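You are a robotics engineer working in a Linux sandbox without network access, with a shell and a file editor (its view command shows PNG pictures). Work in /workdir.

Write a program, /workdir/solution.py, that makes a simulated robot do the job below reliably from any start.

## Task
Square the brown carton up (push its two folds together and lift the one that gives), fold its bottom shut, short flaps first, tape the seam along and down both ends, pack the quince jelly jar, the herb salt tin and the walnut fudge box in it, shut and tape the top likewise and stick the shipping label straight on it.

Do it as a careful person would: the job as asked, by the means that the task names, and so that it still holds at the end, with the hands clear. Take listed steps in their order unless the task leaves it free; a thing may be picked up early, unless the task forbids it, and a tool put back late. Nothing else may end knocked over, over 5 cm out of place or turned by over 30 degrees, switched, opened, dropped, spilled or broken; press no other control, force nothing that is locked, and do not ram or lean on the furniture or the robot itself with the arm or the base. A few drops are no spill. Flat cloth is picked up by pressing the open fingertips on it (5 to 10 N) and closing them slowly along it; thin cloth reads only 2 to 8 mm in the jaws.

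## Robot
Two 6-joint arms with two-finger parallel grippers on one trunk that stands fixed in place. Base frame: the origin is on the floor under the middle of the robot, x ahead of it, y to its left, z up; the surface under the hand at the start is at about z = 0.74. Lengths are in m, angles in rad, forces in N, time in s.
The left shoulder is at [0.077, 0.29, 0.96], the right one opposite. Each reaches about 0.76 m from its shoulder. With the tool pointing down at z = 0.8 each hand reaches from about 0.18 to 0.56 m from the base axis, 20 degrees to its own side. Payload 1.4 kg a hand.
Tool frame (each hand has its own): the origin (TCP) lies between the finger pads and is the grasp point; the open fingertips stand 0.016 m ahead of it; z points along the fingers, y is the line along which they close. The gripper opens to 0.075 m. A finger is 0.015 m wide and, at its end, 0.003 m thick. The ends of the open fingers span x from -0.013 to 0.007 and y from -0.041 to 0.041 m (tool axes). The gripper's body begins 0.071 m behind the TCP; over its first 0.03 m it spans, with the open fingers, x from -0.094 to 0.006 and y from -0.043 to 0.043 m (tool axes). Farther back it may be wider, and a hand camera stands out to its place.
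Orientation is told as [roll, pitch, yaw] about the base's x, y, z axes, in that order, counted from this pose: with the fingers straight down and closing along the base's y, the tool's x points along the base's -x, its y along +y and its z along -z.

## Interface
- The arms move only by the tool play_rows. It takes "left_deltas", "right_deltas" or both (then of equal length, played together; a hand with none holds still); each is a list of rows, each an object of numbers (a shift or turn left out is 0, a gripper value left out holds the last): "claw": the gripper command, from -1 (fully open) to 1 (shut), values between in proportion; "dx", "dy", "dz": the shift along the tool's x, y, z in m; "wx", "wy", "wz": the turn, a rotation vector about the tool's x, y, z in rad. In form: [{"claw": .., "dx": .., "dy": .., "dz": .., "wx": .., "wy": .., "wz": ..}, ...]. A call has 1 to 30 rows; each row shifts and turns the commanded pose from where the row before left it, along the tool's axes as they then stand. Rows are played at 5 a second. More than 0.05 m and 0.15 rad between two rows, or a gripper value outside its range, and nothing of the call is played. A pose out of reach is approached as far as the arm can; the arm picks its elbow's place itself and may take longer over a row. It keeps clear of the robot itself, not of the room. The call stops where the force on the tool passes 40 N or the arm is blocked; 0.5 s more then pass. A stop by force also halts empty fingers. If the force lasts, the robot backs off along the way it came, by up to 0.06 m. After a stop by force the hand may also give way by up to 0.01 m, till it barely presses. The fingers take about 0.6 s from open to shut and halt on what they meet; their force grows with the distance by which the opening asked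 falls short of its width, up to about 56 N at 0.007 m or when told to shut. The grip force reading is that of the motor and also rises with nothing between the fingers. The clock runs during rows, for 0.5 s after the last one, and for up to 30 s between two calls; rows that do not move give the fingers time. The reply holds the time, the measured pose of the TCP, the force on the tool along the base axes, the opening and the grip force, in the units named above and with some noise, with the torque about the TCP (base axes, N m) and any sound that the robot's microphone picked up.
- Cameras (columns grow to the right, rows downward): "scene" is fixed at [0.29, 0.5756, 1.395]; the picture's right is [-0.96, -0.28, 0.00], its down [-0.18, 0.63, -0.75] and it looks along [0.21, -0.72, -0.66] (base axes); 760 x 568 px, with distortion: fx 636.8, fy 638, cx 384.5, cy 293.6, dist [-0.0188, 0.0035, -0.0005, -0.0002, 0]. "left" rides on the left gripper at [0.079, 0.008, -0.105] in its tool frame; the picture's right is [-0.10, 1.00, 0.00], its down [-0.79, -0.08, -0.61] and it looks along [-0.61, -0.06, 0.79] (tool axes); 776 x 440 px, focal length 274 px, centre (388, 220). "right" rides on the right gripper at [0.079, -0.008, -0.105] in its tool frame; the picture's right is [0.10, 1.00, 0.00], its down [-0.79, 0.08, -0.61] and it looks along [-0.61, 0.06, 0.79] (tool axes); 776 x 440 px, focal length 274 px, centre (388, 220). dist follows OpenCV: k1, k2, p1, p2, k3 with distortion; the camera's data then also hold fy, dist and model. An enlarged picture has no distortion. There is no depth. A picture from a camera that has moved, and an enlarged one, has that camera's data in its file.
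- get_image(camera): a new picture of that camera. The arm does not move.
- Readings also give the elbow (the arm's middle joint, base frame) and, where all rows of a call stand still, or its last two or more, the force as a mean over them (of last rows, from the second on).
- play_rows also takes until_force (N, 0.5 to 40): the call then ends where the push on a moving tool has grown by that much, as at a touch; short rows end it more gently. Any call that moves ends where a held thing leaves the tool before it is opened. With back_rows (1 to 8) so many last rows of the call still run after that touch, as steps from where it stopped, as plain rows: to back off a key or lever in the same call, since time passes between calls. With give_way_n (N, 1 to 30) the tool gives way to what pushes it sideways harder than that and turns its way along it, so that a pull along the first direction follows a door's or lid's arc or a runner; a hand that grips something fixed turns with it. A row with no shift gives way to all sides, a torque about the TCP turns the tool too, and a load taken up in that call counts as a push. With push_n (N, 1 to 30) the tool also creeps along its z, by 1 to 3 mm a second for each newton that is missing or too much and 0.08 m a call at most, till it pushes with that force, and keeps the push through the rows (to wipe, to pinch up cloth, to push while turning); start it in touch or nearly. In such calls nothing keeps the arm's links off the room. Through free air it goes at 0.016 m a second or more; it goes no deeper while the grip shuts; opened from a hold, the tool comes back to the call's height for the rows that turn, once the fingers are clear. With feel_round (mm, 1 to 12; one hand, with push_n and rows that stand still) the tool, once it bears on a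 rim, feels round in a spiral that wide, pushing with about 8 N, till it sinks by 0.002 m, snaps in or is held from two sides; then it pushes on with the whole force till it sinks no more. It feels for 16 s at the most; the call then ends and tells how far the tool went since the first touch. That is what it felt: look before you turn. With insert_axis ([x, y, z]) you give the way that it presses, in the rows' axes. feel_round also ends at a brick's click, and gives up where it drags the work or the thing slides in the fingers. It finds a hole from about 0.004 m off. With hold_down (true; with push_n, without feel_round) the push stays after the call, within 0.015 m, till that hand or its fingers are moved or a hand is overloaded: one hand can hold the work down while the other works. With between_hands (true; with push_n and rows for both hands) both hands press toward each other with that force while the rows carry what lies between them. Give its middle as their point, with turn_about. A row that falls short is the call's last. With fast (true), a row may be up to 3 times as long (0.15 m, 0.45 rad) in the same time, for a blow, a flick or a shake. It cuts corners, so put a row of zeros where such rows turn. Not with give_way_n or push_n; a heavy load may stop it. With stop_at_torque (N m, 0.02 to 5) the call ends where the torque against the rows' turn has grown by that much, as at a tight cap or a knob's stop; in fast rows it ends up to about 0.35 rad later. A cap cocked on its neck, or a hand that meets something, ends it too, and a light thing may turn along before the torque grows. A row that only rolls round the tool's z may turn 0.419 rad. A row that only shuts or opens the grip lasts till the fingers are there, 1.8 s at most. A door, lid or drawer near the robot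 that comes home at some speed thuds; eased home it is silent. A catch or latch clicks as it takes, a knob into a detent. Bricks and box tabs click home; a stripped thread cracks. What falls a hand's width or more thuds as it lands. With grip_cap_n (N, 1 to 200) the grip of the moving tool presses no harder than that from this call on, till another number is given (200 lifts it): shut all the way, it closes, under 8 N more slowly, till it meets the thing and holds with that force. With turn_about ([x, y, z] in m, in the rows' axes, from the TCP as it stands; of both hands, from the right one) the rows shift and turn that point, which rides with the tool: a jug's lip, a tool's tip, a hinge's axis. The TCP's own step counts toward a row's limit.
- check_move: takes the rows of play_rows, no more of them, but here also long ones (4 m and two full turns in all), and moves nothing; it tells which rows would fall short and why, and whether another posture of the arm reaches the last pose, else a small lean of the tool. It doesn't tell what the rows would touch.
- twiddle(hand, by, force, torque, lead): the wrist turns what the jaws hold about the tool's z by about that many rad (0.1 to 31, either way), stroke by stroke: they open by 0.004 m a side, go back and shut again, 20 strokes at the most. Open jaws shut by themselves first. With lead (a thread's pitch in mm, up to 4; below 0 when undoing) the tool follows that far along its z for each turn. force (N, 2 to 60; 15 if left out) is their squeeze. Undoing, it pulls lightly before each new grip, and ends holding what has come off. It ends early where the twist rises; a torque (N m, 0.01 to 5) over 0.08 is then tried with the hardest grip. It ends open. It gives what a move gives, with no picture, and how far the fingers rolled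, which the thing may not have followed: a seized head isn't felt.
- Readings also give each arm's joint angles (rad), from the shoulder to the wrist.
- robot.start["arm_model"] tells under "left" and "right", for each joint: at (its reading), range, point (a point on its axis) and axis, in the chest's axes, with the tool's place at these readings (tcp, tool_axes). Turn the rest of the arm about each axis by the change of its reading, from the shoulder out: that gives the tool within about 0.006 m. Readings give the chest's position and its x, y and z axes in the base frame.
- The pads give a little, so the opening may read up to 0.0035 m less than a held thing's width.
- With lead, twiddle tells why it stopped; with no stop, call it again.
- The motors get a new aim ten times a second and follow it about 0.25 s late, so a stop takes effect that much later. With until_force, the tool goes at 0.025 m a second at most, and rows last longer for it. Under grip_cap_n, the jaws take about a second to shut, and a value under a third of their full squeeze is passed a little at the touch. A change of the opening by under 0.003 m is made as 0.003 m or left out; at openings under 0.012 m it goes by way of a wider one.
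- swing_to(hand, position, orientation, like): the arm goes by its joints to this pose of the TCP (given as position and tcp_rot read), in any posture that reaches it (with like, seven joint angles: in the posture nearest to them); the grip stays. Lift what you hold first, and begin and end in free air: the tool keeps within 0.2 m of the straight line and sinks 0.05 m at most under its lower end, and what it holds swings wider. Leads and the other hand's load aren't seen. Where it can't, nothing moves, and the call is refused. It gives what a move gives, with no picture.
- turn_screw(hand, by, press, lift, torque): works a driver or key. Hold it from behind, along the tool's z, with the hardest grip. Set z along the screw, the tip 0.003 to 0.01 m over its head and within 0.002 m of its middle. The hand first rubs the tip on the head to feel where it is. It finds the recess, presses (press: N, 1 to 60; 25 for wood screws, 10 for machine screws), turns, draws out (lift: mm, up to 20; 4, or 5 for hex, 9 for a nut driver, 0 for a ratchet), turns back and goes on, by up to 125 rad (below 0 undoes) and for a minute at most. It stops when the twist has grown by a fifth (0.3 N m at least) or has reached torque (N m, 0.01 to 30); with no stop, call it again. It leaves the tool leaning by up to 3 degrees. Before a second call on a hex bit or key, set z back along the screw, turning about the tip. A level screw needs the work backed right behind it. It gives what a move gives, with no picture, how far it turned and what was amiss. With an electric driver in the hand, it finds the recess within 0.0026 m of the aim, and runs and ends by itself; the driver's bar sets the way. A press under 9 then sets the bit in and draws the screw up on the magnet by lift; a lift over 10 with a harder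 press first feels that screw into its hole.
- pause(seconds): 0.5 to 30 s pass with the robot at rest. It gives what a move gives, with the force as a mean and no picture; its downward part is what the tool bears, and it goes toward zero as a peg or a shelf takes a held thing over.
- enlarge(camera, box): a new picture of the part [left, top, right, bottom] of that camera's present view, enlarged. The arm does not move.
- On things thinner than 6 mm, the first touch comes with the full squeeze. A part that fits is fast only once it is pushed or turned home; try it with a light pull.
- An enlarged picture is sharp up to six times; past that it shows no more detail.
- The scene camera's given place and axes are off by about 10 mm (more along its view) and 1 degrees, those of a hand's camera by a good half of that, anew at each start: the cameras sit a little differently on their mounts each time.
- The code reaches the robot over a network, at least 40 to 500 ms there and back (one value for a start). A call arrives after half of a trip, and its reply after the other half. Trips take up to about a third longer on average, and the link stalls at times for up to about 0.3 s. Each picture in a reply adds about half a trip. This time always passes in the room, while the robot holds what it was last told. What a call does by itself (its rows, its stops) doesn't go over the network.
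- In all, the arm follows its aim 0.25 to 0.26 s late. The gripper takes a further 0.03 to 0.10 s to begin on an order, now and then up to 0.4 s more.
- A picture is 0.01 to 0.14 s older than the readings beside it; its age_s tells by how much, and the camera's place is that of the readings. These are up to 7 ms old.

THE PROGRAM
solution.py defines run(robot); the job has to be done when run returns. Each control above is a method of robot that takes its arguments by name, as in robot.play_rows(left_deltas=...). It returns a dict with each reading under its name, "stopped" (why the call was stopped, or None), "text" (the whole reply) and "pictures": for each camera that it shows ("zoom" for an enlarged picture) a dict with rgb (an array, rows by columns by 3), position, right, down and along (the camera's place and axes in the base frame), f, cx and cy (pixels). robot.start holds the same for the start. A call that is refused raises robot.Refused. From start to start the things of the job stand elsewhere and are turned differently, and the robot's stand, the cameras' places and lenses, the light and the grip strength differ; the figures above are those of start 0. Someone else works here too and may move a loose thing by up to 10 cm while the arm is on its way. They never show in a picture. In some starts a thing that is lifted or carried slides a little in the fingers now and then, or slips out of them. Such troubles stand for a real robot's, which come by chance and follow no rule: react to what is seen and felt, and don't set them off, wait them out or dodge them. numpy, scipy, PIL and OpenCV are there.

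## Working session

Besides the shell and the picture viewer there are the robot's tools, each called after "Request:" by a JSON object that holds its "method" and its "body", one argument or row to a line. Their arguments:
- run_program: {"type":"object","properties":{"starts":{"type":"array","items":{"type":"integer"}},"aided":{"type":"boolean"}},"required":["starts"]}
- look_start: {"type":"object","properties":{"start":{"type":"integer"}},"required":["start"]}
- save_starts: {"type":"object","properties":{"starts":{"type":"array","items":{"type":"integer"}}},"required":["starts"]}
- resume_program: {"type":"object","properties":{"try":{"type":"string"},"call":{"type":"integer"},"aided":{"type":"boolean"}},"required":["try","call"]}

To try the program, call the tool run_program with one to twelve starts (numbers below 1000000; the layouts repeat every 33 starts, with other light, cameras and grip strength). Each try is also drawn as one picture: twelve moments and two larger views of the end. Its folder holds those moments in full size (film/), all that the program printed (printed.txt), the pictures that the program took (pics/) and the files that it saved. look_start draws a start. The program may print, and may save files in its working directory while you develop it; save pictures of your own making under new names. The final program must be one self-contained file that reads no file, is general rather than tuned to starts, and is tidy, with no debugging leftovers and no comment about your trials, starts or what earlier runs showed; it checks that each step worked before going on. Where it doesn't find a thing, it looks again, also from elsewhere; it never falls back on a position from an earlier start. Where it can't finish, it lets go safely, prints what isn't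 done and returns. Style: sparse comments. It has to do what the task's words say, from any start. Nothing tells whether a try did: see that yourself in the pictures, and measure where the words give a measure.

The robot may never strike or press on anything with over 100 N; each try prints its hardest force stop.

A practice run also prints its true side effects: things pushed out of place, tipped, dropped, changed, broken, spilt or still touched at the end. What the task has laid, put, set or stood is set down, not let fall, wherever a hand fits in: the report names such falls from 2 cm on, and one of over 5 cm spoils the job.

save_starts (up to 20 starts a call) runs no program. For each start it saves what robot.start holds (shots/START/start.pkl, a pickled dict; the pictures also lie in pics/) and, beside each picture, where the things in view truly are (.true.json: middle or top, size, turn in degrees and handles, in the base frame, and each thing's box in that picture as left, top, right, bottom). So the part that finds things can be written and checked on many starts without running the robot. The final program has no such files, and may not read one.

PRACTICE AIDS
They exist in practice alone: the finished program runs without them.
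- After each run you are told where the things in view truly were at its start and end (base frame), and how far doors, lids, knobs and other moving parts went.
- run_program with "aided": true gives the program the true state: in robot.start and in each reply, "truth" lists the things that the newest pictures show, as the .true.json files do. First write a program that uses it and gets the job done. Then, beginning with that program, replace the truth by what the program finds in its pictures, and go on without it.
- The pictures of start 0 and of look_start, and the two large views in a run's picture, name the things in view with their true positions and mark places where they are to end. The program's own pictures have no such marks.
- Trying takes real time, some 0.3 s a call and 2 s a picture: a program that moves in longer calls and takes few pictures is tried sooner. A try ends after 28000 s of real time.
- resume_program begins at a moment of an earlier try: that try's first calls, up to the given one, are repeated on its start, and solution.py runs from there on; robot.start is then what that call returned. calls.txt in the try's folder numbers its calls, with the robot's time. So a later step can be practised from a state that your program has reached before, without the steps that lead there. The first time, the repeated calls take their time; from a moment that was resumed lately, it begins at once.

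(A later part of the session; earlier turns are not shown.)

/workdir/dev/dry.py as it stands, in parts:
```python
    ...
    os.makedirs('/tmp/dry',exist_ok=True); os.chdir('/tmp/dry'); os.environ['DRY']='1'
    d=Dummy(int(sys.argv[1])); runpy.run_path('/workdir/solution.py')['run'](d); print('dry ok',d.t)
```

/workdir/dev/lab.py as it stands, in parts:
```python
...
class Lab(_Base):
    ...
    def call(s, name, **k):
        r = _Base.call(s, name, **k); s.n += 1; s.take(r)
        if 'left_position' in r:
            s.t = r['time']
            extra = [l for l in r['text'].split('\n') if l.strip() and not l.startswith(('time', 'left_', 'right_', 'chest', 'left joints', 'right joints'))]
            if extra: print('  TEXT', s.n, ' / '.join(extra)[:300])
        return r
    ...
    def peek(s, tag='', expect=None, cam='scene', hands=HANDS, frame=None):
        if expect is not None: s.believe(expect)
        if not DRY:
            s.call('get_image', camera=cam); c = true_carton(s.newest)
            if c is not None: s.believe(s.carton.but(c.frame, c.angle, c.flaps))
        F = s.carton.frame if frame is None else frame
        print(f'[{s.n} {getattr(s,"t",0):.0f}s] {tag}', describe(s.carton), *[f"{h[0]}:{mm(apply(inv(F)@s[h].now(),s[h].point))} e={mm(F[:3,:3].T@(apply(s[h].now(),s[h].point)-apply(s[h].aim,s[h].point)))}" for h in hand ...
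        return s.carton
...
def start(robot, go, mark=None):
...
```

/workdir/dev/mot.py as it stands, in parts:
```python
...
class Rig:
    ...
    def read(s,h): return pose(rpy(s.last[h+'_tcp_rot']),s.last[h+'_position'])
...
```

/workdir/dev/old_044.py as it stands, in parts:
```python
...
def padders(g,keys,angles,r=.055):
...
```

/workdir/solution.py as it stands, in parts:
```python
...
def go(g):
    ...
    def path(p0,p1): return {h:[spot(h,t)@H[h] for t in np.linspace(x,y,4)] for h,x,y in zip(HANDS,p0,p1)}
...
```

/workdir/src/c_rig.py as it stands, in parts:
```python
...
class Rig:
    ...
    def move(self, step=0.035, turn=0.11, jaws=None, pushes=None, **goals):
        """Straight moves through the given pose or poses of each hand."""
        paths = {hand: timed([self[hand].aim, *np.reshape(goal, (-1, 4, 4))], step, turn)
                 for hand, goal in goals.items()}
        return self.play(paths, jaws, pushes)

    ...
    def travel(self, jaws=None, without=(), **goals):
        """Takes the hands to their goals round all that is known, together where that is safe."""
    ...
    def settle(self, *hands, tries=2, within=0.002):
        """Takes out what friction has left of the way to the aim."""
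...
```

```bash
cd /workdir; cat src/c_rig.py src/d_things.py dev/lab.py
```

```text
# ---------------------------------------------------------------- moving

STIFFNESS = np.array([80, 80, 80, 10, 10, 10.0])
FRICTION = np.array([.005, .019, .016, .012, .011, .009])


def timed(poses, step, turn):
    """Poses along a path, one a row, with a gentle start and end."""
    ends = np.r_[0, np.cumsum([max(d / step, a / turn, 1e-6) for d, a in map(gap, poses, poses[1:])])]
    for n in range(1, 999):
        k = np.arange(n)
        speed = np.minimum(1, np.minimum((k + 1) / 2, (n - k) ** 1.5 / 8))
        if speed.sum() >= ends[-1] or (n >= 3 and ends[-1] < 0.3):
            break
    places = np.interp(np.cumsum(speed) / speed.sum() * ends[-1], ends, np.arange(len(ends)))
    pieces = np.minimum(places.astype(int), len(poses) - 2)
    return [between(poses[i], poses[i + 1], t - i) for i, t in zip(pieces, places)]


class Arm:
    """One arm: turns wanted true poses and pushes into rows, allowing for offsets, friction and give."""

    def __init__(self, hand, reading):
        self.hand = hand
        self.offsets = np.zeros(6)
        self.mount = np.eye(4)
        self.point = TIP
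        self.load = np.zeros((0, 3))
        self.note(reading)
        self.jaws = self.width
        self.sync()

    def note(self, reading):
        roll, pitch, yaw = reading[self.hand + '_tcp_rot']
        self.read = pose(rz(yaw) @ ry(pitch) @ rx(roll) @ DOWN, reading[self.hand + '_position'])
        self.width = reading[self.hand + '_width']
        self.felt = np.array(reading[self.hand + '_force'], float)

    def sync(self):
        self.command, self.aim = self.read, self.now()
        self.lag, self.trim, self.push = np.zeros(6), np.zeros(6), np.zeros(3)

    def joints(self):
        return ik(self.hand, self.read)[0] + self.offsets

    def now(self):
        return fk(self.hand, self.joints())

    def points(self):
        return np.vstack([hand_points(self.jaws), self.load])

    def row(self, T):
        q = ik(self.hand, T)[0]
        step = q - ik(self.hand, self.aim)[0]
        self.aim = T
        self.lag = np.clip(self.lag + step / 0.002, -1, 1)
        self.trim = self.trim * np.exp(-np.abs(step) / 0.05)
        give = levers(self.hand, q, self.point) @ self.push / STIFFNESS
        D = inv(self.command) @ fk(self.hand, q - self.offsets + self.lag * FRICTION + self.trim + give)
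        v = np.r_[D[:3, 3], logr(D[:3, :3])]
        v /= max(1, np.linalg.norm(v[:3]) / 0.0499, np.linalg.norm(v[3:]) / 0.1499)
        self.command = nudge(self.command, v)
        return dict(zip(('dx', 'dy', 'dz', 'wx', 'wy', 'wz'), map(float, v)))


class Rig:
    """Both arms, and the solids that they have to keep clear of."""

    def __init__(self, robot):
        self.robot = robot
        self.arms = {hand: Arm(hand, robot.start) for hand in HANDS}
        self.things = {}

    def __getitem__(self, hand):
        return self.arms[hand]

    def call(self, name, **arguments):
        reply = getattr(self.robot, name)(**arguments)
        if 'left_position' in reply:
            for arm in self.arms.values():
                arm.note(reply)
        return reply

    def solids(self, hand=None, without=(), **more):
        """All known solids; with a hand, those of the other arm too."""
        solids = dict(FIXTURES)
        for thing, parts in {**self.things, **more}.items():
            if thing not in without:
                solids.update({f'{thing} {name}': part for name, part in parts.items()})
        if hand:
            other = self[other_of(hand)]
            solids.update(arm_solids(other.hand, other.aim, other.jaws))
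            if len(other.load):
                solids['load'] = box(other.aim, other.load.min(0), other.load.max(0))
        return solids

    def play(self, paths, jaws=None, pushes=None, late=False, **options):
        """Follows a pose a row with each hand, while its push goes over to the one given."""
        count = max(map(len, paths.values()))
        before = {hand: self[hand].push for hand in paths}
        for hand, path in paths.items():
            need(ik(hand, np.array(path))[1].min() > -0.02, f'the {hand} hand cannot reach')
        jaws = {hand: np.atleast_1d(widths) for hand, widths in (jaws or {}).items()}
        for hand, widths in jaws.items():
            self[hand].jaws = widths[-1]
        for first in range(0, count, 30):
            rows = {hand + '_deltas': [] for hand in paths}
            for i in range(first, min(count, first + 30)):
                for hand, path in paths.items():
                    arm = self[hand]
                    if hand in (pushes or {}):
                        arm.push = before[hand] + (pushes[hand] - before[hand]) * (i + 1) / count
                    row = arm.row(path[min(i, len(path) - 1)])
                    if hand in jaws and (not late or i >= len(path) - 4):
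                        row['claw'] = float(np.clip(1 - 2 * jaws[hand][min(i, len(jaws[hand]) - 1)] / OPEN, -1, 1))
                    rows[hand + '_deltas'].append(row)
            reply = self.call('play_rows', **rows, **options)
            cut = reply['stopped'] or next((key for key in reply if 'out of reach' in key), None)
            if cut:
                for hand in paths:
                    self[hand].sync()
                return cut
        return None

    def move(self, step=0.035, turn=0.11, jaws=None, pushes=None, **goals):
        """Straight moves through the given pose or poses of each hand."""
        paths = {hand: timed([self[hand].aim, *np.reshape(goal, (-1, 4, 4))], step, turn)
                 for hand, goal in goals.items()}
        return self.play(paths, jaws, pushes)

    def press(self, rows=4, **pushes):
        return self.play({hand: [self[hand].aim] * rows for hand in pushes}, pushes=pushes)

    def grip(self, hand, width, **options):
        return self.play({hand: [self[hand].aim]}, {hand: width}, **options)

    def path_to(self, hand, goal, jaws, solids):
        arm = self[hand]
        q, margin = ik(hand, goal)
        need(margin > 0, f'the {hand} hand cannot reach')
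        points = np.vstack([arm.points(), hand_points(jaws)[:2 * len(FINGER)]])
        corners = route(hand, ik(hand, arm.aim)[0], q, points, solids)
        need(corners, f'no free way for the {hand} hand')
        steps = [a + (b - a) * t for a, b in zip(corners, corners[1:]) for t in np.arange(12) / 12]
        return timed(list(fk(hand, np.array(steps + [q]))), 0.042, 0.13)

    def travel(self, jaws=None, without=(), **goals):
        """Takes the hands to their goals round all that is known, together where that is safe."""
        jaws = jaws or {}
        if len(goals) == 2:
            paths = {hand: self.path_to(hand, goal, jaws.get(hand, self[hand].jaws), self.solids(None, without))
                     for hand, goal in goals.items()}
            if self.apart(paths):
                return self.play(paths, jaws, {hand: np.zeros(3) for hand in goals}, late=True)
        for hand, goal in goals.items():
            path = self.path_to(hand, goal, jaws.get(hand, self[hand].jaws), self.solids(hand, without))
            cut = self.play({hand: path}, {hand: jaws[hand]} if hand in jaws else None, {hand: np.zeros(3)},
                            late=True)
            if cut:
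                return cut
        return None

    def apart(self, paths):
        for i in range(max(map(len, paths.values()))):
            left, right = (paths[hand][min(i, len(paths[hand]) - 1)] for hand in HANDS)
            solids = arm_solids('left', left, OPEN)
            if clearance('right', ik('right', right)[0][None], self['right'].points(), solids)[0] < 0.025:
                return False
        return True

    def settle(self, *hands, tries=2, within=0.002):
        """Takes out what friction has left of the way to the aim."""
        for _ in range(tries):
            off = [h for h in hands if (np.array(gap(self[h].now(), self[h].aim)) > [within, 0.015]).any()]
            for arm in map(self.arms.get, off):
                miss = ik(arm.hand, arm.aim)[0] - arm.joints()
                large = np.abs(miss) > 0.002
                arm.trim = np.where(large, np.where(np.sign(miss) * arm.lag > 0.9, arm.trim + miss, 0), arm.trim)
                arm.lag = np.where(large, np.sign(miss), arm.lag)
            if off:
                self.play({hand: [self[hand].aim] * 2 for hand in off})


def other_of(hand):
    return 'left' if hand == 'right' else 'right'
# ---------------------------------------------------------------- the things

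LONG, SHORT, CARD, FLAP = 0.21, 0.145, 0.0035, 0.0735
CREASE = {'front': 0.053, 'right': 0.049, 'back': 0.053, 'left': 0.049}
ENDS = {'bottom': -1, 'top': 1}
LID = 0.053 + CARD / 2


class Carton:
    """Frame: middle of the front wall's outside; x to the right wall, y to the top, z to the back wall."""

    def __init__(self, frame, angle, flaps=None):
        self.frame, self.angle, self.flaps = frame, angle, dict(flaps or {})

    def but(self, frame=None, angle=None, flaps=None):
        return Carton(self.frame if frame is None else frame, self.angle if angle is None else angle,
                      {**self.flaps, **(flaps or {})})

    def wall(self, name):
        """Frame on the inside of a wall, at the fold where it begins (x along it, z inward), and its length."""
        turn, x, up, length = {'front': (0, -1, 0, LONG), 'right': (self.angle, 1, 0, SHORT),
                               'back': (np.pi, 1, 1, LONG), 'left': (np.pi + self.angle, -1, 1, SHORT)}[name]
        fold = np.array([x * LONG / 2, 0, CARD]) + up * SHORT * ry(-self.angle)[:, 0]
        return self.frame @ pose(ry(-turn), fold), length

    def flap(self, name, end, angle=None):
        """Frame in the middle of a flap's crease: y toward its free edge, z to its inner side."""
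        W, length = self.wall(name)
        angle = self.flaps.get((name, end), 0) if angle is None else angle
        return W @ pose(rz(np.pi * (end == 'bottom')) @ rx(angle), [length / 2, ENDS[end] * CREASE[name], -CARD / 2])

    def panels(self):
        """Name, frame and two opposite corners of each piece of card."""
        for name, half in CREASE.items():
            W, length = self.wall(name)
            yield name, W, [0, -half, -CARD], [length, half, 0]
            for end in ENDS:
                yield (name, end), self.flap(name, end), [CARD - length / 2, 0, -CARD / 2], \
                    [length / 2 - CARD, FLAP, CARD / 2]

    def solids(self, without=()):
        return {name: box(T, lo, hi) for name, T, lo, hi in self.panels() if name not in without}

    def middle(self):
        return apply(self.frame, EZ * CARD + SHORT / 2 * ry(-self.angle)[:, 0])


ROLLER = np.array([.1415, -.0505, .029])
GUN = np.vstack([rings([.037, .0075], .0545, (0, .029, .058), 16), rings(ROLLER, .012, (0, .029, .056), 8),
                 shell([-.1535, -.028, .014], [-.03, -.006, .044], .025)])


def gun_solids(G):
    return {'roll': cylinder(G @ shift([.037, .0075, 0]), .0545, 0, .058),
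            'roller': cylinder(G @ shift(ROLLER * [1, 1, 0]), .012, 0, .056),
            'blade': box(G, [.09, -.045, 0], [.135, -.022, .056]),
            'handle': box(G, [-.1535, -.028, .014], [-.03, -.006, .044])}
"""Development harness: loads src/*.py, adds truth-based looking, marks and prints."""
import os, sys, glob, pickle, time
for _f in sorted(glob.glob('/workdir/src/[a-z]_*.py')): exec(compile(open(_f).read(), _f, 'exec'))
np.set_printoptions(precision=3, suppress=True, linewidth=220)
DRY = bool(os.environ.get('DRY')); deg = np.degrees
def mm(v): return np.round(np.asarray(v)*1000).astype(int)
def true_carton(things):
    """Carton from one picture's truth."""
    t = {x['name'].replace('brown carton ', ''): x for x in things}
    w = [v['now'] if 'back' not in k else 180-v['now'] for k, v in t.items() if k.endswith('wall')]
    if not w: return None
    c = Carton(np.eye(4), rad(w[0])); P = []; Q = []; A = []; B = []
    for k, v in t.items():
        s = k.split()
        if k == 'brown carton': P.append(EZ*CARD/2); Q.append(v['centre'])
        elif s[-1] == 'wall':
            W, L = c.wall(s[0]); P.append(apply(W, [L/2, 0, -CARD/2])); Q.append(v['centre']); A.append(-EY); B.append(v['axis'])
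        elif s[-1] == 'flap':
            F = c.flap(s[0], s[1], 0); P.append(F[:3, 3]); Q.append(v['pivot']); A.append(F[:3, 0]); B.append(v['axis']); c.flaps[s[0], s[1]] = rad(v['now'])
    P, Q = np.array(P), np.array(Q); R = Rotation.align_vectors(np.r_[Q-Q.mean(0), np.array(B)*.07], np.r_[P-P.mean(0), np.array(A)*.07])[0].as_matrix()
    c.frame = pose(R, Q.mean(0)-R@P.mean(0)); return c
def true_solids(t):
    S = {}
    for k, v in t.items():
        if 'size' in v and 'centre' in v and 'carton' not in k:
            T = pose(rz(rad(v['yaw'])), v['centre']); s = np.array(v['size'])/2; n = k.split()[-1]
            if n == 'gun': S[n] = gun_solids(planar(*v['centre'][:2], rad(v['yaw'])))
            else: S[n] = {0: cylinder(T, s[0], -s[2], s[2]) if n in ('jar', 'tin') else box(T, -s, s)}
    return S
def describe(c):
    R = c.frame[:3, :3]
    return (f"mid={mm(c.middle())} x={R[:,0].round(2)} y={R[:,1].round(2)} wall={deg(c.angle):.1f} " +
            ' '.join(f'{k[0][0]}{k[1][0]}={deg(a):.0f}' for k, a in sorted(c.flaps.items(), key=lambda a: a[0][::-1]) if abs(a) > .03))
_Base = globals().get('Job', Rig)
class Lab(_Base):
    def __init__(s, robot):
        s.n = 0; s.truth = {}; s.newest = []; s.log = []; s.shots = []
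        s.take(robot.start); _Base.__init__(s, robot)
    def take(s, r):
        if r.get('truth'):
            s.newest = r['truth']
            for t in r['truth']: s.truth[t['name']] = t
    def call(s, name, **k):
        r = _Base.call(s, name, **k); s.n += 1; s.take(r)
        if 'left_position' in r:
            s.t = r['time']
            extra = [l for l in r['text'].split('\n') if l.strip() and not l.startswith(('time', 'left_', 'right_', 'chest', 'left joints', 'right joints'))]
            if extra: print('  TEXT', s.n, ' / '.join(extra)[:300])
        return r
    def play(s, paths, jaws=None, pushes=None, **o):
        if DRY:
            out = {}
            for h, p in paths.items():
                q = ik(h, np.array(p))[0]; P = np.vstack([hand_points(np.ravel((jaws or {}).get(h, s[h].jaws))[-1]), s[h].load])
                for k, v in s.solids(None if len(paths) == 2 else h).items():
                    d = clearance(h, q, P, {k: v}).min()
                    if d < .004: out[h[0]+':'+k.replace("carton ", "").replace("'", "")] = int(d*1000)
            if len(paths) == 2 and not s.apart(paths): out['arms'] = 0
            if out: print('  CLOSE', s.n+1, out)
        return _Base.play(s, paths, jaws, pushes, **o)
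    def cheat_cal(s, path='/workdir/dev/cal3.pkl'):
        x = pickle.load(open(path, 'rb'))
        for h, k in (('left', 0), ('right', 12)):
            s[h].offsets = x[k:k+6]; s[h].mount = pose(rotv(x[k+9:k+12]), x[k+6:k+9]); s[h].sync()
    def believe(s, c): s.carton = c; s.things['carton'] = c.solids()
    def peek(s, tag='', expect=None, cam='scene', hands=HANDS, frame=None):
        if expect is not None: s.believe(expect)
        if not DRY:
            s.call('get_image', camera=cam); c = true_carton(s.newest)
            if c is not None: s.believe(s.carton.but(c.frame, c.angle, c.flaps))
        F = s.carton.frame if frame is None else frame
        print(f'[{s.n} {getattr(s,"t",0):.0f}s] {tag}', describe(s.carton), *[f"{h[0]}:{mm(apply(inv(F)@s[h].now(),s[h].point))} e={mm(F[:3,:3].T@(apply(s[h].now(),s[h].point)-apply(s[h].aim,s[h].point)))}" for h in hands])
        return s.carton
    def check(s, ok, what):
        if not DRY: need(ok, what)
    def mark(s, name, **keep):
        s.keep = {**getattr(s, 'keep', {}), **keep}
        pickle.dump({k: v for k, v in s.__dict__.items() if k not in ('robot', 'log', 'shots')}, open(f'mark_{name}.pkl', 'wb')); print('MARK', name, 'call', s.n)
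def start(robot, go, mark=None):
    if mark:
        g = Lab.__new__(Lab); g.__dict__.update(pickle.load(open(mark, 'rb'))); g.robot = robot; g.log = []; g.shots = []
        if DRY: robot.T = {h: g[h].command for h in HANDS}; robot.w = {h: g[h].width for h in HANDS}
    else: g = Lab(robot)
    try: go(g)
    except Failed as e:
        print('FAILED', e)
        if DRY: raise
def at(T, p): return T@shift(p)
def off(R, z):
    """Angle of each rotation's z axis from a direction."""
    return np.arccos(np.clip(R[..., 2]@unit(z), -1, 1))
def told(tag, H, m, F=np.eye(4)): print(f'  {tag}: merit {m:.2f} z={(F@H)[:3,2].round(2)} x={(F@H)[:3,0].round(2)}'); return H
def why(hand, H, stages, P, grace=0.):
    for F, S in stages:
        q, m = ik(hand, F@H); d = {k: clearance(hand, q[None], P, {k: v}, grace)[0] for k, v in S.items()}; k = min(d, key=d.get)
        print(f'     p={mm((F@H)[:3,3])} z={(F@H)[:3,2].round(2)} q={q.round(2)} m={m:.2f} {k} {d[k]*1000:.0f}')
```

Request:
{"method": "resume_program", "body": {
  "try": "044_start3",
  "call": 90,
  "aided": true
}}

```text
start 3: the program ran to its end; ended at 154 s after 16 calls; force stops 0; side effects: parcel back is still touched; parcel right bottom is still touched; parcel front bottom is still touched; parcel back bottom is still touched; picture: runs/045_start3/film.png
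truly, at the start (base frame, m): brown carton middle [0.445, -0.167, 0.742], turned -90.0 degrees; quince jelly jar middle [0.446, 0.01, 0.777], turned -90.0 degrees; brown carton inside top [0.398, -0.167, 0.816], turned -90.0 degrees; herb salt tin middle [0.446, 0.11, 0.77], turned -90.0 degrees; walnut fudge box middle [0.317, 0.093, 0.758], turned 64.0 degrees; shipping label middle [0.559, 0.05, 0.815], turned -90.0 degrees; brown carton left bottom flap middle [0.359, -0.135, 0.748], turned to 0.0 degrees (shut 90.0, open 0.0); brown carton front bottom flap middle [0.355, -0.167, 0.742], turned to 0.0 degrees (shut 90.0, open 0.0); brown carton left wall middle [0.445, -0.135, 0.748], turned to 2.0 degrees (shut 90.0, open 0.0); brown carton back bottom flap middle [0.355, -0.312, 0.751], turned to 0.0 degrees (shut 90.0, open 0.0); brown carton right bottom flap middle [0.359, -0.345, 0.744], turned to -0.0 degrees (shut 90.0, open 0.0); brown carton back wall middle [0.445, -0.312, 0.751], turned to 178.0 degrees (shut 90.0, open 0.0); brown carton left top flap middle [0.532, -0.135, 0.748], turned to 0.0 degrees (shut 90.0, open 0.0); brown carton front top flap middle [0.536, -0.167, 0.742], turned to 0.0 degrees (shut 90.0, open 0.0); brown carton right wall middle [0.445, -0.345, 0.744], turned to 2.0 degrees (shut 90.0, open 0.0); label stand middle [0.589, 0.05, 0.777], turned -90.0 degrees
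truly, at the end (base frame, m): brown carton middle [0.513, -0.134, 0.866], turned 131.0 degrees; quince jelly jar middle [0.446, 0.01, 0.777], turned -90.0 degrees; brown carton inside top [0.457, -0.183, 0.914], turned 131.0 degrees; herb salt tin middle [0.446, 0.11, 0.77], turned -90.0 degrees; walnut fudge box middle [0.317, 0.093, 0.758], turned 64.0 degrees; shipping label middle [0.559, 0.05, 0.815], turned -90.0 degrees; brown carton back bottom flap middle [0.402, -0.231, 0.957], turned to 2.1 degrees (shut 90.0, open 0.0); brown carton front bottom flap middle [0.507, -0.138, 0.956], turned to 10.5 degrees (shut 90.0, open 0.0); brown carton back wall middle [0.401, -0.232, 0.866], turned to 89.9 degrees (shut 90.0, open 0.0); brown carton right bottom flap middle [0.411, -0.13, 0.916], turned to 89.6 degrees (shut 90.0, open 0.0); brown carton right wall middle [0.386, -0.102, 0.866], turned to 90.1 degrees (shut 90.0, open 0.0); brown carton left bottom flap middle [0.503, -0.237, 0.926], turned to 73.2 degrees (shut 90.0, open 0.0); brown carton back top flap middle [0.4, -0.233, 0.776], turned to -2.3 degrees (shut 90.0, open 0.0); brown carton left wall middle [0.527, -0.264, 0.866], turned to 90.1 degrees (shut 90.0, open 0.0); brown carton right top flap middle [0.387, -0.103, 0.78], turned to 0.6 degrees (shut 90.0, open 0.0); brown carton left top flap middle [0.527, -0.264, 0.78], turned to -1.4 degrees (shut 90.0, open 0.0)
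truly, parts that move: brown carton left bottom flap turns from 90 (shut) to 0 (open) degrees: 0 at the start, 0 to 133.9 on the way, 73.2 at the end; brown carton front bottom flap turns from 90 (shut) to 0 (open) degrees: 0 at the start, -16.5 to 10.5 on the way, 10.5 at the end; brown carton left wall turns from 90 (shut) to 0 (open) degrees: 2 at the start, 2 to 90.1 on the way, 90.1 at the end; brown carton back bottom flap turns from 90 (shut) to 0 (open) degrees: 0 at the start, -17.8 to 10.2 on the way, 2.1 at the end; brown carton right bottom flap turns from 90 (shut) to 0 (open) degrees: -0 at the start, -0 to 133.1 on the way, 89.6 at the end; brown carton back wall turns from 90 (shut) to 0 (open) degrees: 178 at the start, 46.1 to 178 on the way, 89.9 at the end; brown carton left top flap turns from 90 (shut) to 0 (open) degrees: 0 at the start, -1.4 to 0 on the way, -1.4 at the end; brown carton front top flap turns from 90 (shut) to 0 (open) degrees: 0 at the start, 0 to 0 on the way, 0 at the end
0827031
     p=[ 372 -225 1024] z=[ 0.3   0.27 -0.91] q=[-0.01 -0.02  1.74  1.1   1.29  0.88] m=0.44 table 30
     p=[ 385 -213  994] z=[ 0.3   0.27 -0.91] q=[0.03 0.03 1.81 0.97 1.31 0.92] m=0.57 table 30
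     p=[ 420 -182  971] z=[ 0.3   0.27 -0.91] q=[0.12 0.17 1.75 0.87 1.34 1.01] m=0.67 left arm 10 8
     p=[ 428 -174  940] z=[ 0.3   0.27 -0.91] q=[0.14 0.22 1.81 0.75 1.34 1.02] m=0.79 left arm 10 8
     p=[ 428 -174  940] z=[ 0.3   0.27 -0.91] q=[0.14 0.22 1.81 0.75 1.34 1.02] m=0.79 left arm 5 8
left [48  6 -1] 0.8513510406107836
     p=[ 471  -84 1018] z=[ 0.44 -0.6  -0.67] q=[ 0.7   0.59  1.1   0.63  1.39 -0.02] m=0.47 table 30
     p=[458 -95 988] z=[ 0.44 -0.6  -0.67] q=[0.74 0.57 1.25 0.49 1.42 0.01] m=0.65 table 30
     p=[ 423 -126  966] z=[ 0.44 -0.6  -0.67] q=[0.84 0.56 1.35 0.39 1.5  0.07] m=0.78 right arm 5 13
     p=[ 423 -126  966] z=[ 0.44 -0.6  -0.67] q=[0.84 0.56 1.35 0.39 1.5  0.07] m=0.78 right arm 7 21
     p=[ 414 -134  934] z=[ 0.44 -0.6  -0.67] q=[0.86 0.58 1.45 0.27 1.51 0.09] m=0.92 carton ('right', 'bottom') 13
right [ 0 24  1] 0.4781129316901706
     p=[ 372 -225 1024] z=[ 0.3   0.27 -0.91] q=[-0.01 -0.02  1.74  1.1   1.29  0.88] m=0.44 table 30
     p=[ 385 -213  994] z=[ 0.3   0.27 -0.91] q=[0.03 0.03 1.81 0.97 1.31 0.92] m=0.57 table 30
     p=[ 420 -182  971] z=[ 0.3   0.27 -0.91] q=[0.12 0.17 1.75 0.87 1.34 1.01] m=0.67 left arm 10 7
     p=[ 428 -174  940] z=[ 0.3   0.27 -0.91] q=[0.14 0.22 1.81 0.75 1.34 1.02] m=0.79 left arm 10 7
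     p=[ 428 -174  940] z=[ 0.3   0.27 -0.91] q=[0.14 0.22 1.81 0.75 1.34 1.02] m=0.79 left arm 10 8
[97 144s] there mid=[ 454 -186  866] x=[-0.66  0.75 -0.  ] y=[ 0.  0. -1.] wall=87.3 bb=-4 fb=-4 lb=73 rb=74 l:[  59 -109  -20] e=[-1 -2  1] r:[  32 -109  172] e=[ 1 -2 -1]
[100 147s] (8, 8) mid=[ 454 -187  866] x=[-0.66  0.75 -0.  ] y=[ 0. -0. -1.] wall=87.7 bb=2 fb=2 lb=73 rb=75 l:[  60 -108    4] e=[ 0  1 -4] r:[  31 -107  146] e=[-1  1  2]
[102 149s] (30, 30) mid=[ 456 -184  866] x=[-0.65  0.76 -0.  ] y=[ 0. -0. -1.] wall=89.7 bb=10 fb=9 lb=73 rb=75 bt=-3 l:[  60 -106   12] e=[  2  -4 -20] r:[  27 -105  138] e=[-1 -2 11]
[104 151s] (55, 55) mid=[ 459 -182  866] x=[-0.66  0.76 -0.  ] y=[-0. -0. -1.] wall=89.8 bb=10 fb=9 lb=73 rb=75 bt=-4 l:[  57 -100   13] e=[  0 -13 -42] r:[ 31 -82 142] e=[ 2  5 30]
[106 154s] (55, 90) mid=[ 457 -183  866] x=[-0.66  0.75 -0.  ] y=[ 0.  0. -1.] wall=90.1 bb=2 fb=10 lb=73 rb=90 bt=-2 l:[ 57 -97  13] e=[  0 -11 -38] r:[ 35 -45 148] e=[ 7  9 49]
FAILED fold
```

```bash
cd /workdir; cat dev/old_044.py; cat dev/gun.py; cat tmp/s2.py
```

```text
import sys; sys.path.insert(0,'/workdir/dev')
from lab import *
def run(robot): start(robot,go,'/workdir/runs/035_start3/mark_half.pkl')
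REST=np.array([0,-.1,1.7,1.1,1.57,0])
def pinches(slants,places,depth):
    L=np.array([(a,u,s) for a in slants for u in places for s in (-1,1)]); a,u,s=L.T
    z=np.c_[np.sin(rad(a)),-np.cos(rad(a)),0*a]; y=s[:,None]*EZ; R=np.stack([np.cross(y,z),y,z],-1)
    return L,pose(R,np.c_[u,0*u+FLAP-depth,0*u]-R@TIP)
EDGE=np.array([0,.053+FLAP,0])
def tilted(E,t): return E@pose(rx(-t))@shift(-EDGE)
def stage(g,c,k,bend,out=0,hand=None):
    c=c.but(flaps={k:bend}); return c.flap(*k)@shift(EY*out),g.solids(hand,carton=c.solids(without=[k]))
def standing(c,M,yaw,th,up=0):
    s=c.but(tilted(planar(0,0,yaw),np.pi/2),th); return s.but(shift([*(M-s.middle()[:2]),up])@s.frame)
def go(g):
    g.things['gun']=gun_solids(g.keep['G1'])
    c=g.carton; k=('back','bottom'); j=('front','bottom'); E0=c.frame@shift(EDGE); th=c.angle
    M=np.array([.45,-.18]); up=shift(EZ*.03); L,H=pinches(range(-48,49,8),(-.06,-.03,0,.03,.06),.035); P=hand_points(.02); best=(-9,); B=rad(-18)
    for h,yaw,b0 in (('right',rad(135),rad(-40)),('right',rad(135),rad(-50))):
        S=standing(c,M,yaw,th); E1=S.frame@shift(EDGE)@pose(rx(np.pi/2))
        steps=[(tilted(E0,0),b0),(tilted(E0,B-b0),B),(up@tilted(between(E0,E1,.5),rad(50)),B),(up@tilted(E1,rad(72)),B),(tilted(E1,rad(72)),B),(S.frame,B)]
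        shear=[standing(c,M,yaw,rad(t),.006) for t in np.linspace(deg(th),150,12)]
        A=c.flap(*k)@shift(EY*FLAP)@pose(rx(b0))@shift([0,-FLAP,-.022]); st=[(shift(EZ*.015-c.frame[:3,1]*.035)@A,g.solids(carton=c.solids([k])))]+[stage(g,c.but(F),k,b) for F,b in steps]+[stage(g,s,k,B) for s in (shear[5],shear[-1])]
        i,m=best_of(h,H,st,P,0,abs(L[:,1])*2+abs(L[:,0])*.002,.012); print(h,L[i],m)
        if m>best[0]: best=(m,h,yaw,S,steps,shear,H[i],A@H[i])
    m,h,yaw,S,steps,shear,HR,A=best; need(m>.3,'pinch'); o=other_of(h)
    def R(F,b): return {h:c.but(F).flap(*k,b)@HR}
    g['right'].point=TIP
    g.travel(**{o:fk(o,REST),h:shift(EZ*.015-c.frame[:3,1]*.035)@A},jaws={h:OPEN,o:.05}); g.move(**{h:A},step=.015); g.peek('round',hands=[h])
    b0=steps[0][1]; rel=np.linspace(-b0,0,7); path=[]; ws=[]
    for r in rel:
        t=(-b0-r)*.7; F=c.but(tilted(E0,t)).flap(*k,-(-b0-r)*.3); w=.035*np.sin(r)+.004
        path.append(F@shift(EY*FLAP)@pose(rx(-r))@shift([0,-FLAP,-(w-.004)/2])@HR); ws.append(w)
    g.play({h:[between(A,path[0],.5),path[0],path[0]]+path+[path[-1]]*2},{h:[ws[0]+.004]*3+ws[1:-1]+[0]}); g.peek('closed',hands=[h]); print(g[h].width)
    g.move(**{h:[R(*s)[h] for s in steps[2:4]]},step=.03); g.peek('hang',hands=[h])
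    g.move(**R(*steps[4]),step=.02); g.move(**R(*steps[5]),step=.02); c2=g.peek('stand',S,hands=[h]); print('   want',describe(S)); g.mark('stand',HR=HR)
    g.check(c2.frame[2,1]<-.9,'stand')
    st=[stage(g,c2,j,B,d,o) for d in (.04,0)]+[stage(g,s,j,B) for s in (shear[5],shear[-1])]
    i,m=best_of(o,H,st,P,0,abs(L[:,1])*2+abs(L[:,0])*.002,.012); print(o,L[i],m); HL=H[i]; why(o,HL,st,P)
    A=c2.flap(*j,0)@shift(EY*FLAP)@pose(rx(B))@shift(-EY*FLAP)@HL
    g.travel(**{o:A@shift(-EZ*.05)},jaws={o:.06}); g.move(**{o:A},step=.02); g.move(**{o:c2.flap(*j,B)@HL},jaws={o:0}); g.peek('both'); print(g[o].width)
    def both(ss): return {o:[s.flap(*j,B)@HL for s in ss],h:[s.flap(*k,B)@HR for s in ss]}
    g.move(**both(shear[:1]),step=.01); g.peek('up')
    g.move(**both(shear[1:6]),step=.02); g.peek('mid',shear[5]); g.move(**both(shear[6:]),step=.02); g.peek('over',shear[-1])
    g.move(**both(shear[:5:-1]+[standing(c,M,yaw,rad(88),u) for u in (.006,0)]),step=.02); g.peek('back',standing(c,M,yaw,rad(88)))
    g.play({h:[g[h].aim]*3 for h in HANDS},{h:.05 for h in HANDS}); g.move(**{h:shift(EZ*.012)@g[h].aim@shift(-EZ*.075) for h in HANDS}); g.peek('free'); g.mark('square'); go2(g)
W=.04
def padders(g,keys,angles,r=.055):
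    c=g.carton; sq=c.but(angle=np.pi/2); L=np.array([(a,b,s) for a in range(-48,49,8) for b in range(0,61,6) for s in (-1,1)]); a,b,s=L.T
    z=np.c_[np.sin(rad(a)),-np.cos(rad(a)),0*a]; y=s[:,None]*EZ; R=rx(-rad(b))@np.stack([np.cross(y,z),y,z],-1)
    pts=np.c_[0*s+.003,-s*W/2,0*s+.014]; O=pose(R,-(R@pts[...,None])[...,0]); P=hand_points(W); P=P[P[:,2]<-.012]
    mid={h:c.flap(*keys[h],0)[:3,3] for h in HANDS}; F={}
    for h in HANDS: F[h]=pose(axes(mid[other_of(h)]-mid[h],c.flap(*keys[h],0)[:3,0]),mid[h])
    def spot(h,a,out=0,up=0): return F[h]@shift(rx(rad(a))@[0,r+up,-CARD/2-out])
    def state(a): return c.but(flaps={k:rad(a) for k in keys.values()})
    H={}
    for h in HANDS*2:
        o=other_of(h); st=[(spot(h,*t),{**g.solids(carton=state(t[0]).solids([keys[h]])),**(arm_solids(o,spot(o,*t)@H[o],W) if o in H else {})}) for t in [(0,.025,.03)]+[(a,) for a in angles]]
        i,m=best_of(h,O,st,P,0,np.abs(a)*.003+np.abs(b-15)*.006,.015); H[h]=O[i]; g[h].point=pts[i]; print(h,L[i],m)
    return (lambda aa,*t:{h:[spot(h,a,*t)@H[h] for a in aa] for h in keys}),state,lambda a,f:{h:F[h][:3,:3]@rx(rad(a))@EZ*f for h in HANDS}
def go2(g):
    keys={'left':('right','bottom'),'right':('left','bottom')}
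    P,state,push=padders(g,keys,(0,45,90,120))
    g.travel(**{h:p[0] for h,p in P([0],.025,.03).items()},jaws={h:W for h in HANDS}); g.move(**P([0],.008),step=.015); g.settle(*HANDS); g.peek('there'); a0=0
    for a,f in ((8,2.5),(30,3.3),(55,3.3),(75,3.3),(95,3.3),(115,3.3),(140,3.3)):
        g.move(**P(np.linspace(a0,a,4)),step=.012,pushes=push(a,f)); a0=a; c=g.peek(f'{a}',state(a)); g.check(c.angle>1.15 and min(c.flaps[k] for k in keys.values())>rad(a-45),'square')
    g.move(**P(np.linspace(a0,65,8)),step=.02,pushes=push(0,0)); g.peek('released',state(85))
    g.mark('short')
from exp import *
ROLLER=np.array([.1415,-.0505,.029])
def gun_solids(G): return {'roll':cyl(G@tr(.037,.0075),.0545,0,.058),'roller':cyl(G@tr(.1415,-.0505),.012,0,.056),'handle':box(G,[-.1535,-.028,.014],[-.03,-.006,.044]),'plate':box(G,[-.045,-.045,0],[.135,-.01,.003])}
_a=np.linspace(0,2*np.pi,16,endpoint=False)
GUN=np.vstack([[[.037+.0545*np.cos(t),.0075+.0545*np.sin(t),z] for t in _a for z in (0,.029,.058)],[[.1415+.012*np.cos(t),-.0505+.012*np.sin(t),z] for t in _a[::2] for z in (0,.029,.056)],shell([-.1535,-.028,.014],[-.03,-.006,.044],.025)])
def gun_at(B,s,z,gam,side=0):
    """B: frame on the carton's top, x along the pull; roller axis at (s,z); gam: handle's elevation."""
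    c,n=np.cos(deg(gam)),np.sin(deg(gam)); X=np.array([-c,0,-n]); Y=np.array([-n,0,c]); R=np.c_[X,Y,np.cross(X,Y)]
    return B@pose(R,np.array([s,side,z])-R@ROLLER)
def grasp(xg,tau,flip=1): return tool([np.sin(deg(tau)),0,-np.cos(deg(tau))],[-flip,0,0],[xg,-.017,.008],TP)
import sys; sys.path[:0]=['/workdir/dev','/workdir/tmp']
from gun import *
from scipy.spatial.distance import cdist
L=.1085+.012
def path(g0,g1): return [(L,-.065,g1),(-L,-.045,g0),(-L,0,g0),(-.1,.012,g0),(-.05,.012,g0*.75+g1*.25),(0,.012,(g0+g1)/2),(.05,.012,g0*.25+g1*.75),(.1,.012,g1),(L,0,g1),(L,-.065,g1+20)]
out=[]
for yaw in range(90,151,15):
 for x in (.40,.44,.48,.52):
  for y in (-.3,-.25,-.2,-.15,-.1):
   best=(-1,)
   for tau in (0,15,30,45):
      H=grasp(-.06 if tau>20 else -.075,tau,-1); m=9;c=9; R={}
      for top in (.853,.923):
        B=pose(rz(deg(yaw)),[x,y,top]); R[top]=[]
        for s,z,gm in path(78,30):
            G=gun_at(B,s,z,gm); m=min(m,ik('right',G@H)[1])
            if m<.1: break
            P=np.vstack([body_cloud('right',G@H,.022)[::2],np.c_[pt(G,GUN),GUN[:,0]*0]]); c=min(c,(sdf(SLAB,P[:,:3])-P[:,3]).min()); R[top].append(P)
        if m<.1: break
      if m<.1 or c<.012: continue
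      res=[]
      for top in R:
        B=pose(rz(deg(yaw)),[x,y,top]); P=np.vstack(R[top]); b=(-1,)
        for s in (-.04,.03):
          for be in (25,45,65):
            for ti in (20,40,60):
              for ro in (0,):
                z=np.array([-np.cos(deg(be))*np.cos(deg(ti)),np.sin(deg(be))*np.cos(deg(ti)),-np.sin(deg(ti))])
                T=B@tool(z,[0,0,-1],[s,-.052,0],TP)@rot(rz(ro)); ml=ik('left',T)[1]
                if ml<.1: continue
                Q=body_cloud('left',T,0)[::2]; d=(cdist(Q[:,:3],P[:,:3])-Q[:,3:]-P[:,3]).min(); sc=min(ml/20,d)
                if sc>b[0]: b=(round(sc,3),s,be,ti,round(ml,2),round(d*1000))
        res.append(b)
      sc=min(m/20,c,res[0][0],res[1][0])
      if sc>best[0]: best=(round(sc,3),yaw,x,y,tau,round(m,2),round(c*1000),res)
   if best[0]>.008: print(str(best).replace('np.float64',''))
```

View /workdir/runs/045_start3/film.png

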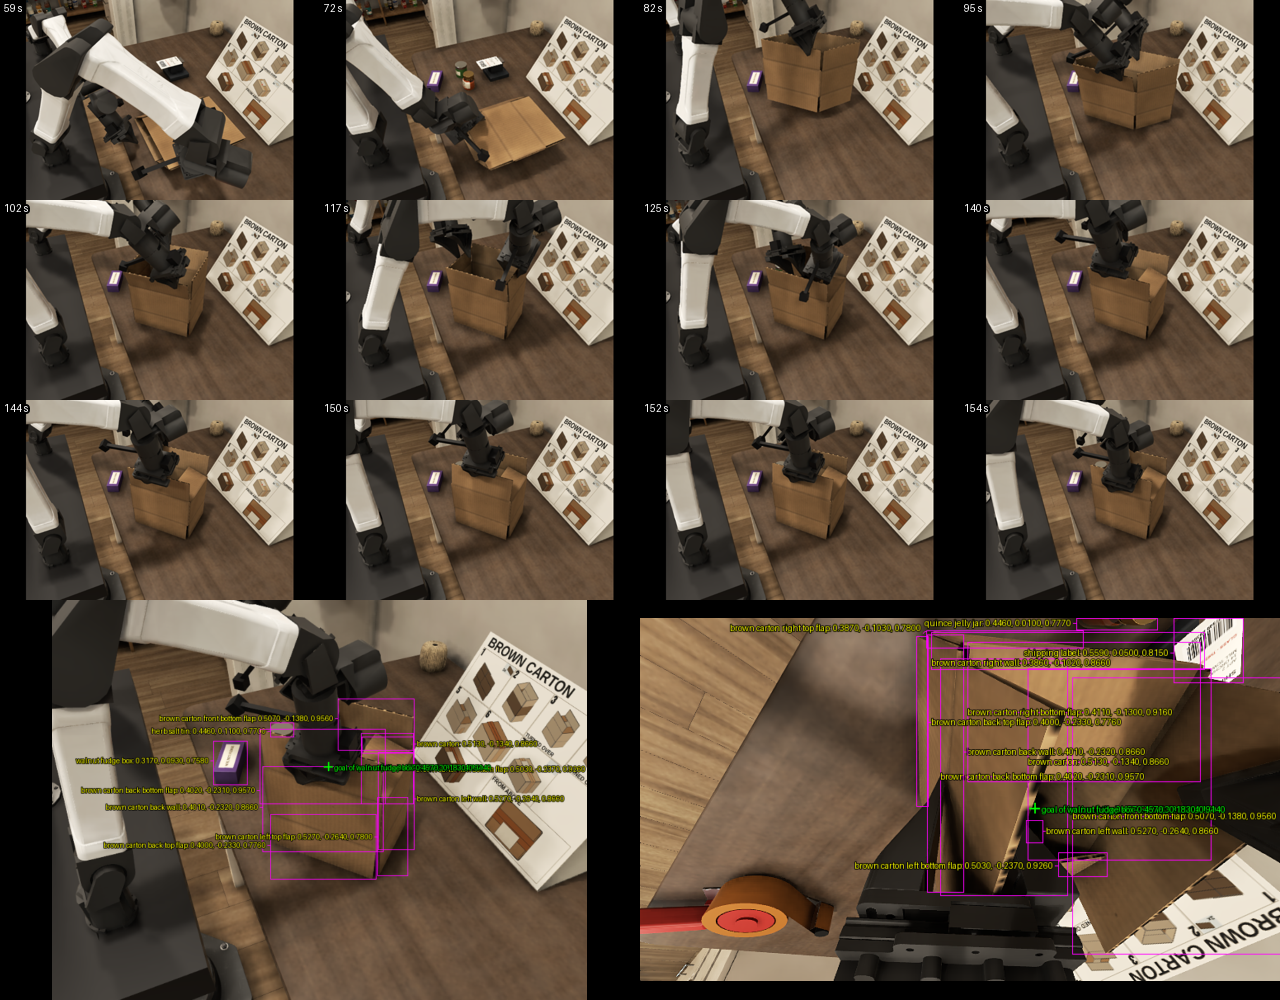

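```bash
cd /workdir; cp solution.py dev/old_045.py; python - <<'E'
s=open('dev/old_044.py').read()
i=s.index('W=.04\ndef padders'); j=s.index('def go2')
open('solution.py','w').write("""import sys; sys.path.insert(0,'/workdir/dev')
from lab import *
def run(robot): start(robot,go,'/workdir/runs/044_start3/mark_square.pkl')
"""+s[i:j]+"""def go(g):
    keys={'left':('right','bottom'),'right':('left','bottom')}
    P,state,push=padders(g,keys,(0,45,90,120))
    g.travel(**{h:p[0] for h,p in P([0],.025,.03).items()},jaws={h:W for h in HANDS}); g.move(**P([0],.008),step=.015); g.settle(*HANDS); a0=0
    for a,f in ((20,3.),(75,3.3),(140,3.3)):
        g.move(**P(np.linspace(a0,a,6)),step=.012,pushes=push(a,f)); a0=a
    for dwell,f in ((0,3.3),(25,3.3),(0,6),(0,6)):
        g.move(**P(np.linspace(a0,140,6)),step=.015,pushes=push(140,f)); g.peek('down',state(135))
        if dwell: g.call('pause',seconds=dwell)
        g.move(**P(np.linspace(140,55,6)),step=.02,pushes=push(0,0)); a0=55; g.peek('released',state(75))
    g.call('pause',seconds=20); g.peek('later')
""")
E
bash tmp/dry.sh 3 30 200; cat tmp/dry.sh
```

```text
left [-24  24   1] 0.366037807003757
right [-32  12   1] 0.4006719301298405
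left [-24  24   1] 0.366037807003757
right [-32  12   1] 0.4006719301298405
  CLOSE 74 {'l:(right, bottom)': 0, 'r:(left, bottom)': 0}
  CLOSE 75 {'l:(right, bottom)': 0, 'r:(left, bottom)': 3, 'arms': 0}
  CLOSE 76 {'l:(front, bottom)': 2, 'l:right': 0, 'l:(right, bottom)': 0, 'r:(back, bottom)': 2, 'r:left': 2, 'r:(left, bottom)': 0, 'arms': 0}
  CLOSE 77 {'l:(front, bottom)': 2, 'l:right': 0, 'l:(right, bottom)': 0, 'r:(back, bottom)': 3, 'r:left': 2, 'r:(left, bottom)': 0}
[77 15s] down mid=[ 449 -184  866] x=[-0.66  0.75 -0.  ] y=[ 0. -0. -1.] wall=87.8 bb=-6 fb=-5 lb=135 rb=135 l:[99  7 80] e=[26 15  4] r:[-87  -1  74] e=[-20   7  -2]
  CLOSE 78 {'l:(front, bottom)': 2, 'l:right': 2, 'l:(right, bottom)': 0, 'r:(back, bottom)': 3, 'r:(left, bottom)': 0, 'arms': 0}
[78 17s] released mid=[ 449 -184  866] x=[-0.66  0.75 -0.  ] y=[ 0. -0. -1.] wall=87.8 bb=-6 fb=-5 lb=75 rb=75 l:[ 71 -86  80] e=[ 6 -4  4] r:[-61 -79  75] e=[-1  3 -1]
  CLOSE 79 {'l:(front, bottom)': 2, 'l:right': 0, 'l:(right, bottom)': 0, 'r:(back, bottom)': 3, 'r:left': 2, 'r:(left, bottom)': 0, 'arms': 0}
[79 19s] down mid=[ 449 -184  866] x=[-0.66  0.75 -0.  ] y=[ 0. -0. -1.] wall=87.8 bb=-6 fb=-5 lb=135 rb=135 l:[99  7 80] e=[26 15  4] r:[-87  -1  74] e=[-20   7  -2]
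  CLOSE 81 {'l:(front, bottom)': 2, 'l:right': 2, 'l:(right, bottom)': 0, 'r:(back, bottom)': 3, 'r:(left, bottom)': 0, 'arms': 0}
[81 46s] released mid=[ 449 -184  866] x=[-0.66  0.75 -0.  ] y=[ 0. -0. -1.] wall=87.8 bb=-6 fb=-5 lb=75 rb=75 l:[ 71 -86  80] e=[ 6 -4  4] r:[-61 -79  75] e=[-1  3 -1]
  CLOSE 82 {'l:(front, bottom)': 2, 'l:right': 0, 'l:(right, bottom)': 0, 'r:(back, bottom)': 3, 'r:left': 2, 'r:(left, bottom)': 0, 'arms': 0}
[82 49s] down mid=[ 449 -184  866] x=[-0.66  0.75 -0.  ] y=[ 0. -0. -1.] wall=87.8 bb=-6 fb=-5 lb=135 rb=135 l:[122  21  80] e=[49 29  4] r:[-100    2   77] e=[-33  10   1]
  CLOSE 83 {'l:(front, bottom)': 2, 'l:right': 2, 'l:(right, bottom)': 0, 'r:(back, bottom)': 3, 'r:(left, bottom)': 0, 'arms': 0}
[83 51s] released mid=[ 449 -184  866] x=[-0.66  0.75 -0.  ] y=[ 0. -0. -1.] wall=87.8 bb=-6 fb=-5 lb=75 rb=75 l:[ 71 -86  80] e=[ 6 -4  4] r:[-61 -79  75] e=[-1  3 -1]
  CLOSE 84 {'l:(front, bottom)': 2, 'l:right': 0, 'l:(right, bottom)': 0, 'r:(back, bottom)': 3, 'r:left': 2, 'r:(left, bottom)': 0, 'arms': 0}
[84 53s] down mid=[ 449 -184  866] x=[-0.66  0.75 -0.  ] y=[ 0. -0. -1.] wall=87.8 bb=-6 fb=-5 lb=135 rb=135 l:[122  21  80] e=[49 29  4] r:[-100    2   77] e=[-33  10   1]
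  CLOSE 85 {'l:(front, bottom)': 2, 'l:right': 2, 'l:(right, bottom)': 0, 'r:(back, bottom)': 3, 'r:(left, bottom)': 0, 'arms': 0}
[85 55s] released mid=[ 449 -184  866] x=[-0.66  0.75 -0.  ] y=[ 0. -0. -1.] wall=87.8 bb=-6 fb=-5 lb=75 rb=75 l:[ 71 -86  80] e=[ 6 -4  4] r:[-61 -79  75] e=[-1  3 -1]
[86 75s] later mid=[ 449 -184  866] x=[-0.66  0.75 -0.  ] y=[ 0. -0. -1.] wall=87.8 bb=-6 fb=-5 lb=75 rb=75 l:[ 71 -86  80] e=[ 6 -4  4] r:[-61 -79  75] e=[-1  3 -1]
dry ok 75.3
#!/bin/bash
cd /workdir; timeout 550 python3 dev/dry.py ${1:-3} 2>&1 | cut -c1-${3:-250} | tail -${2:-60}
```

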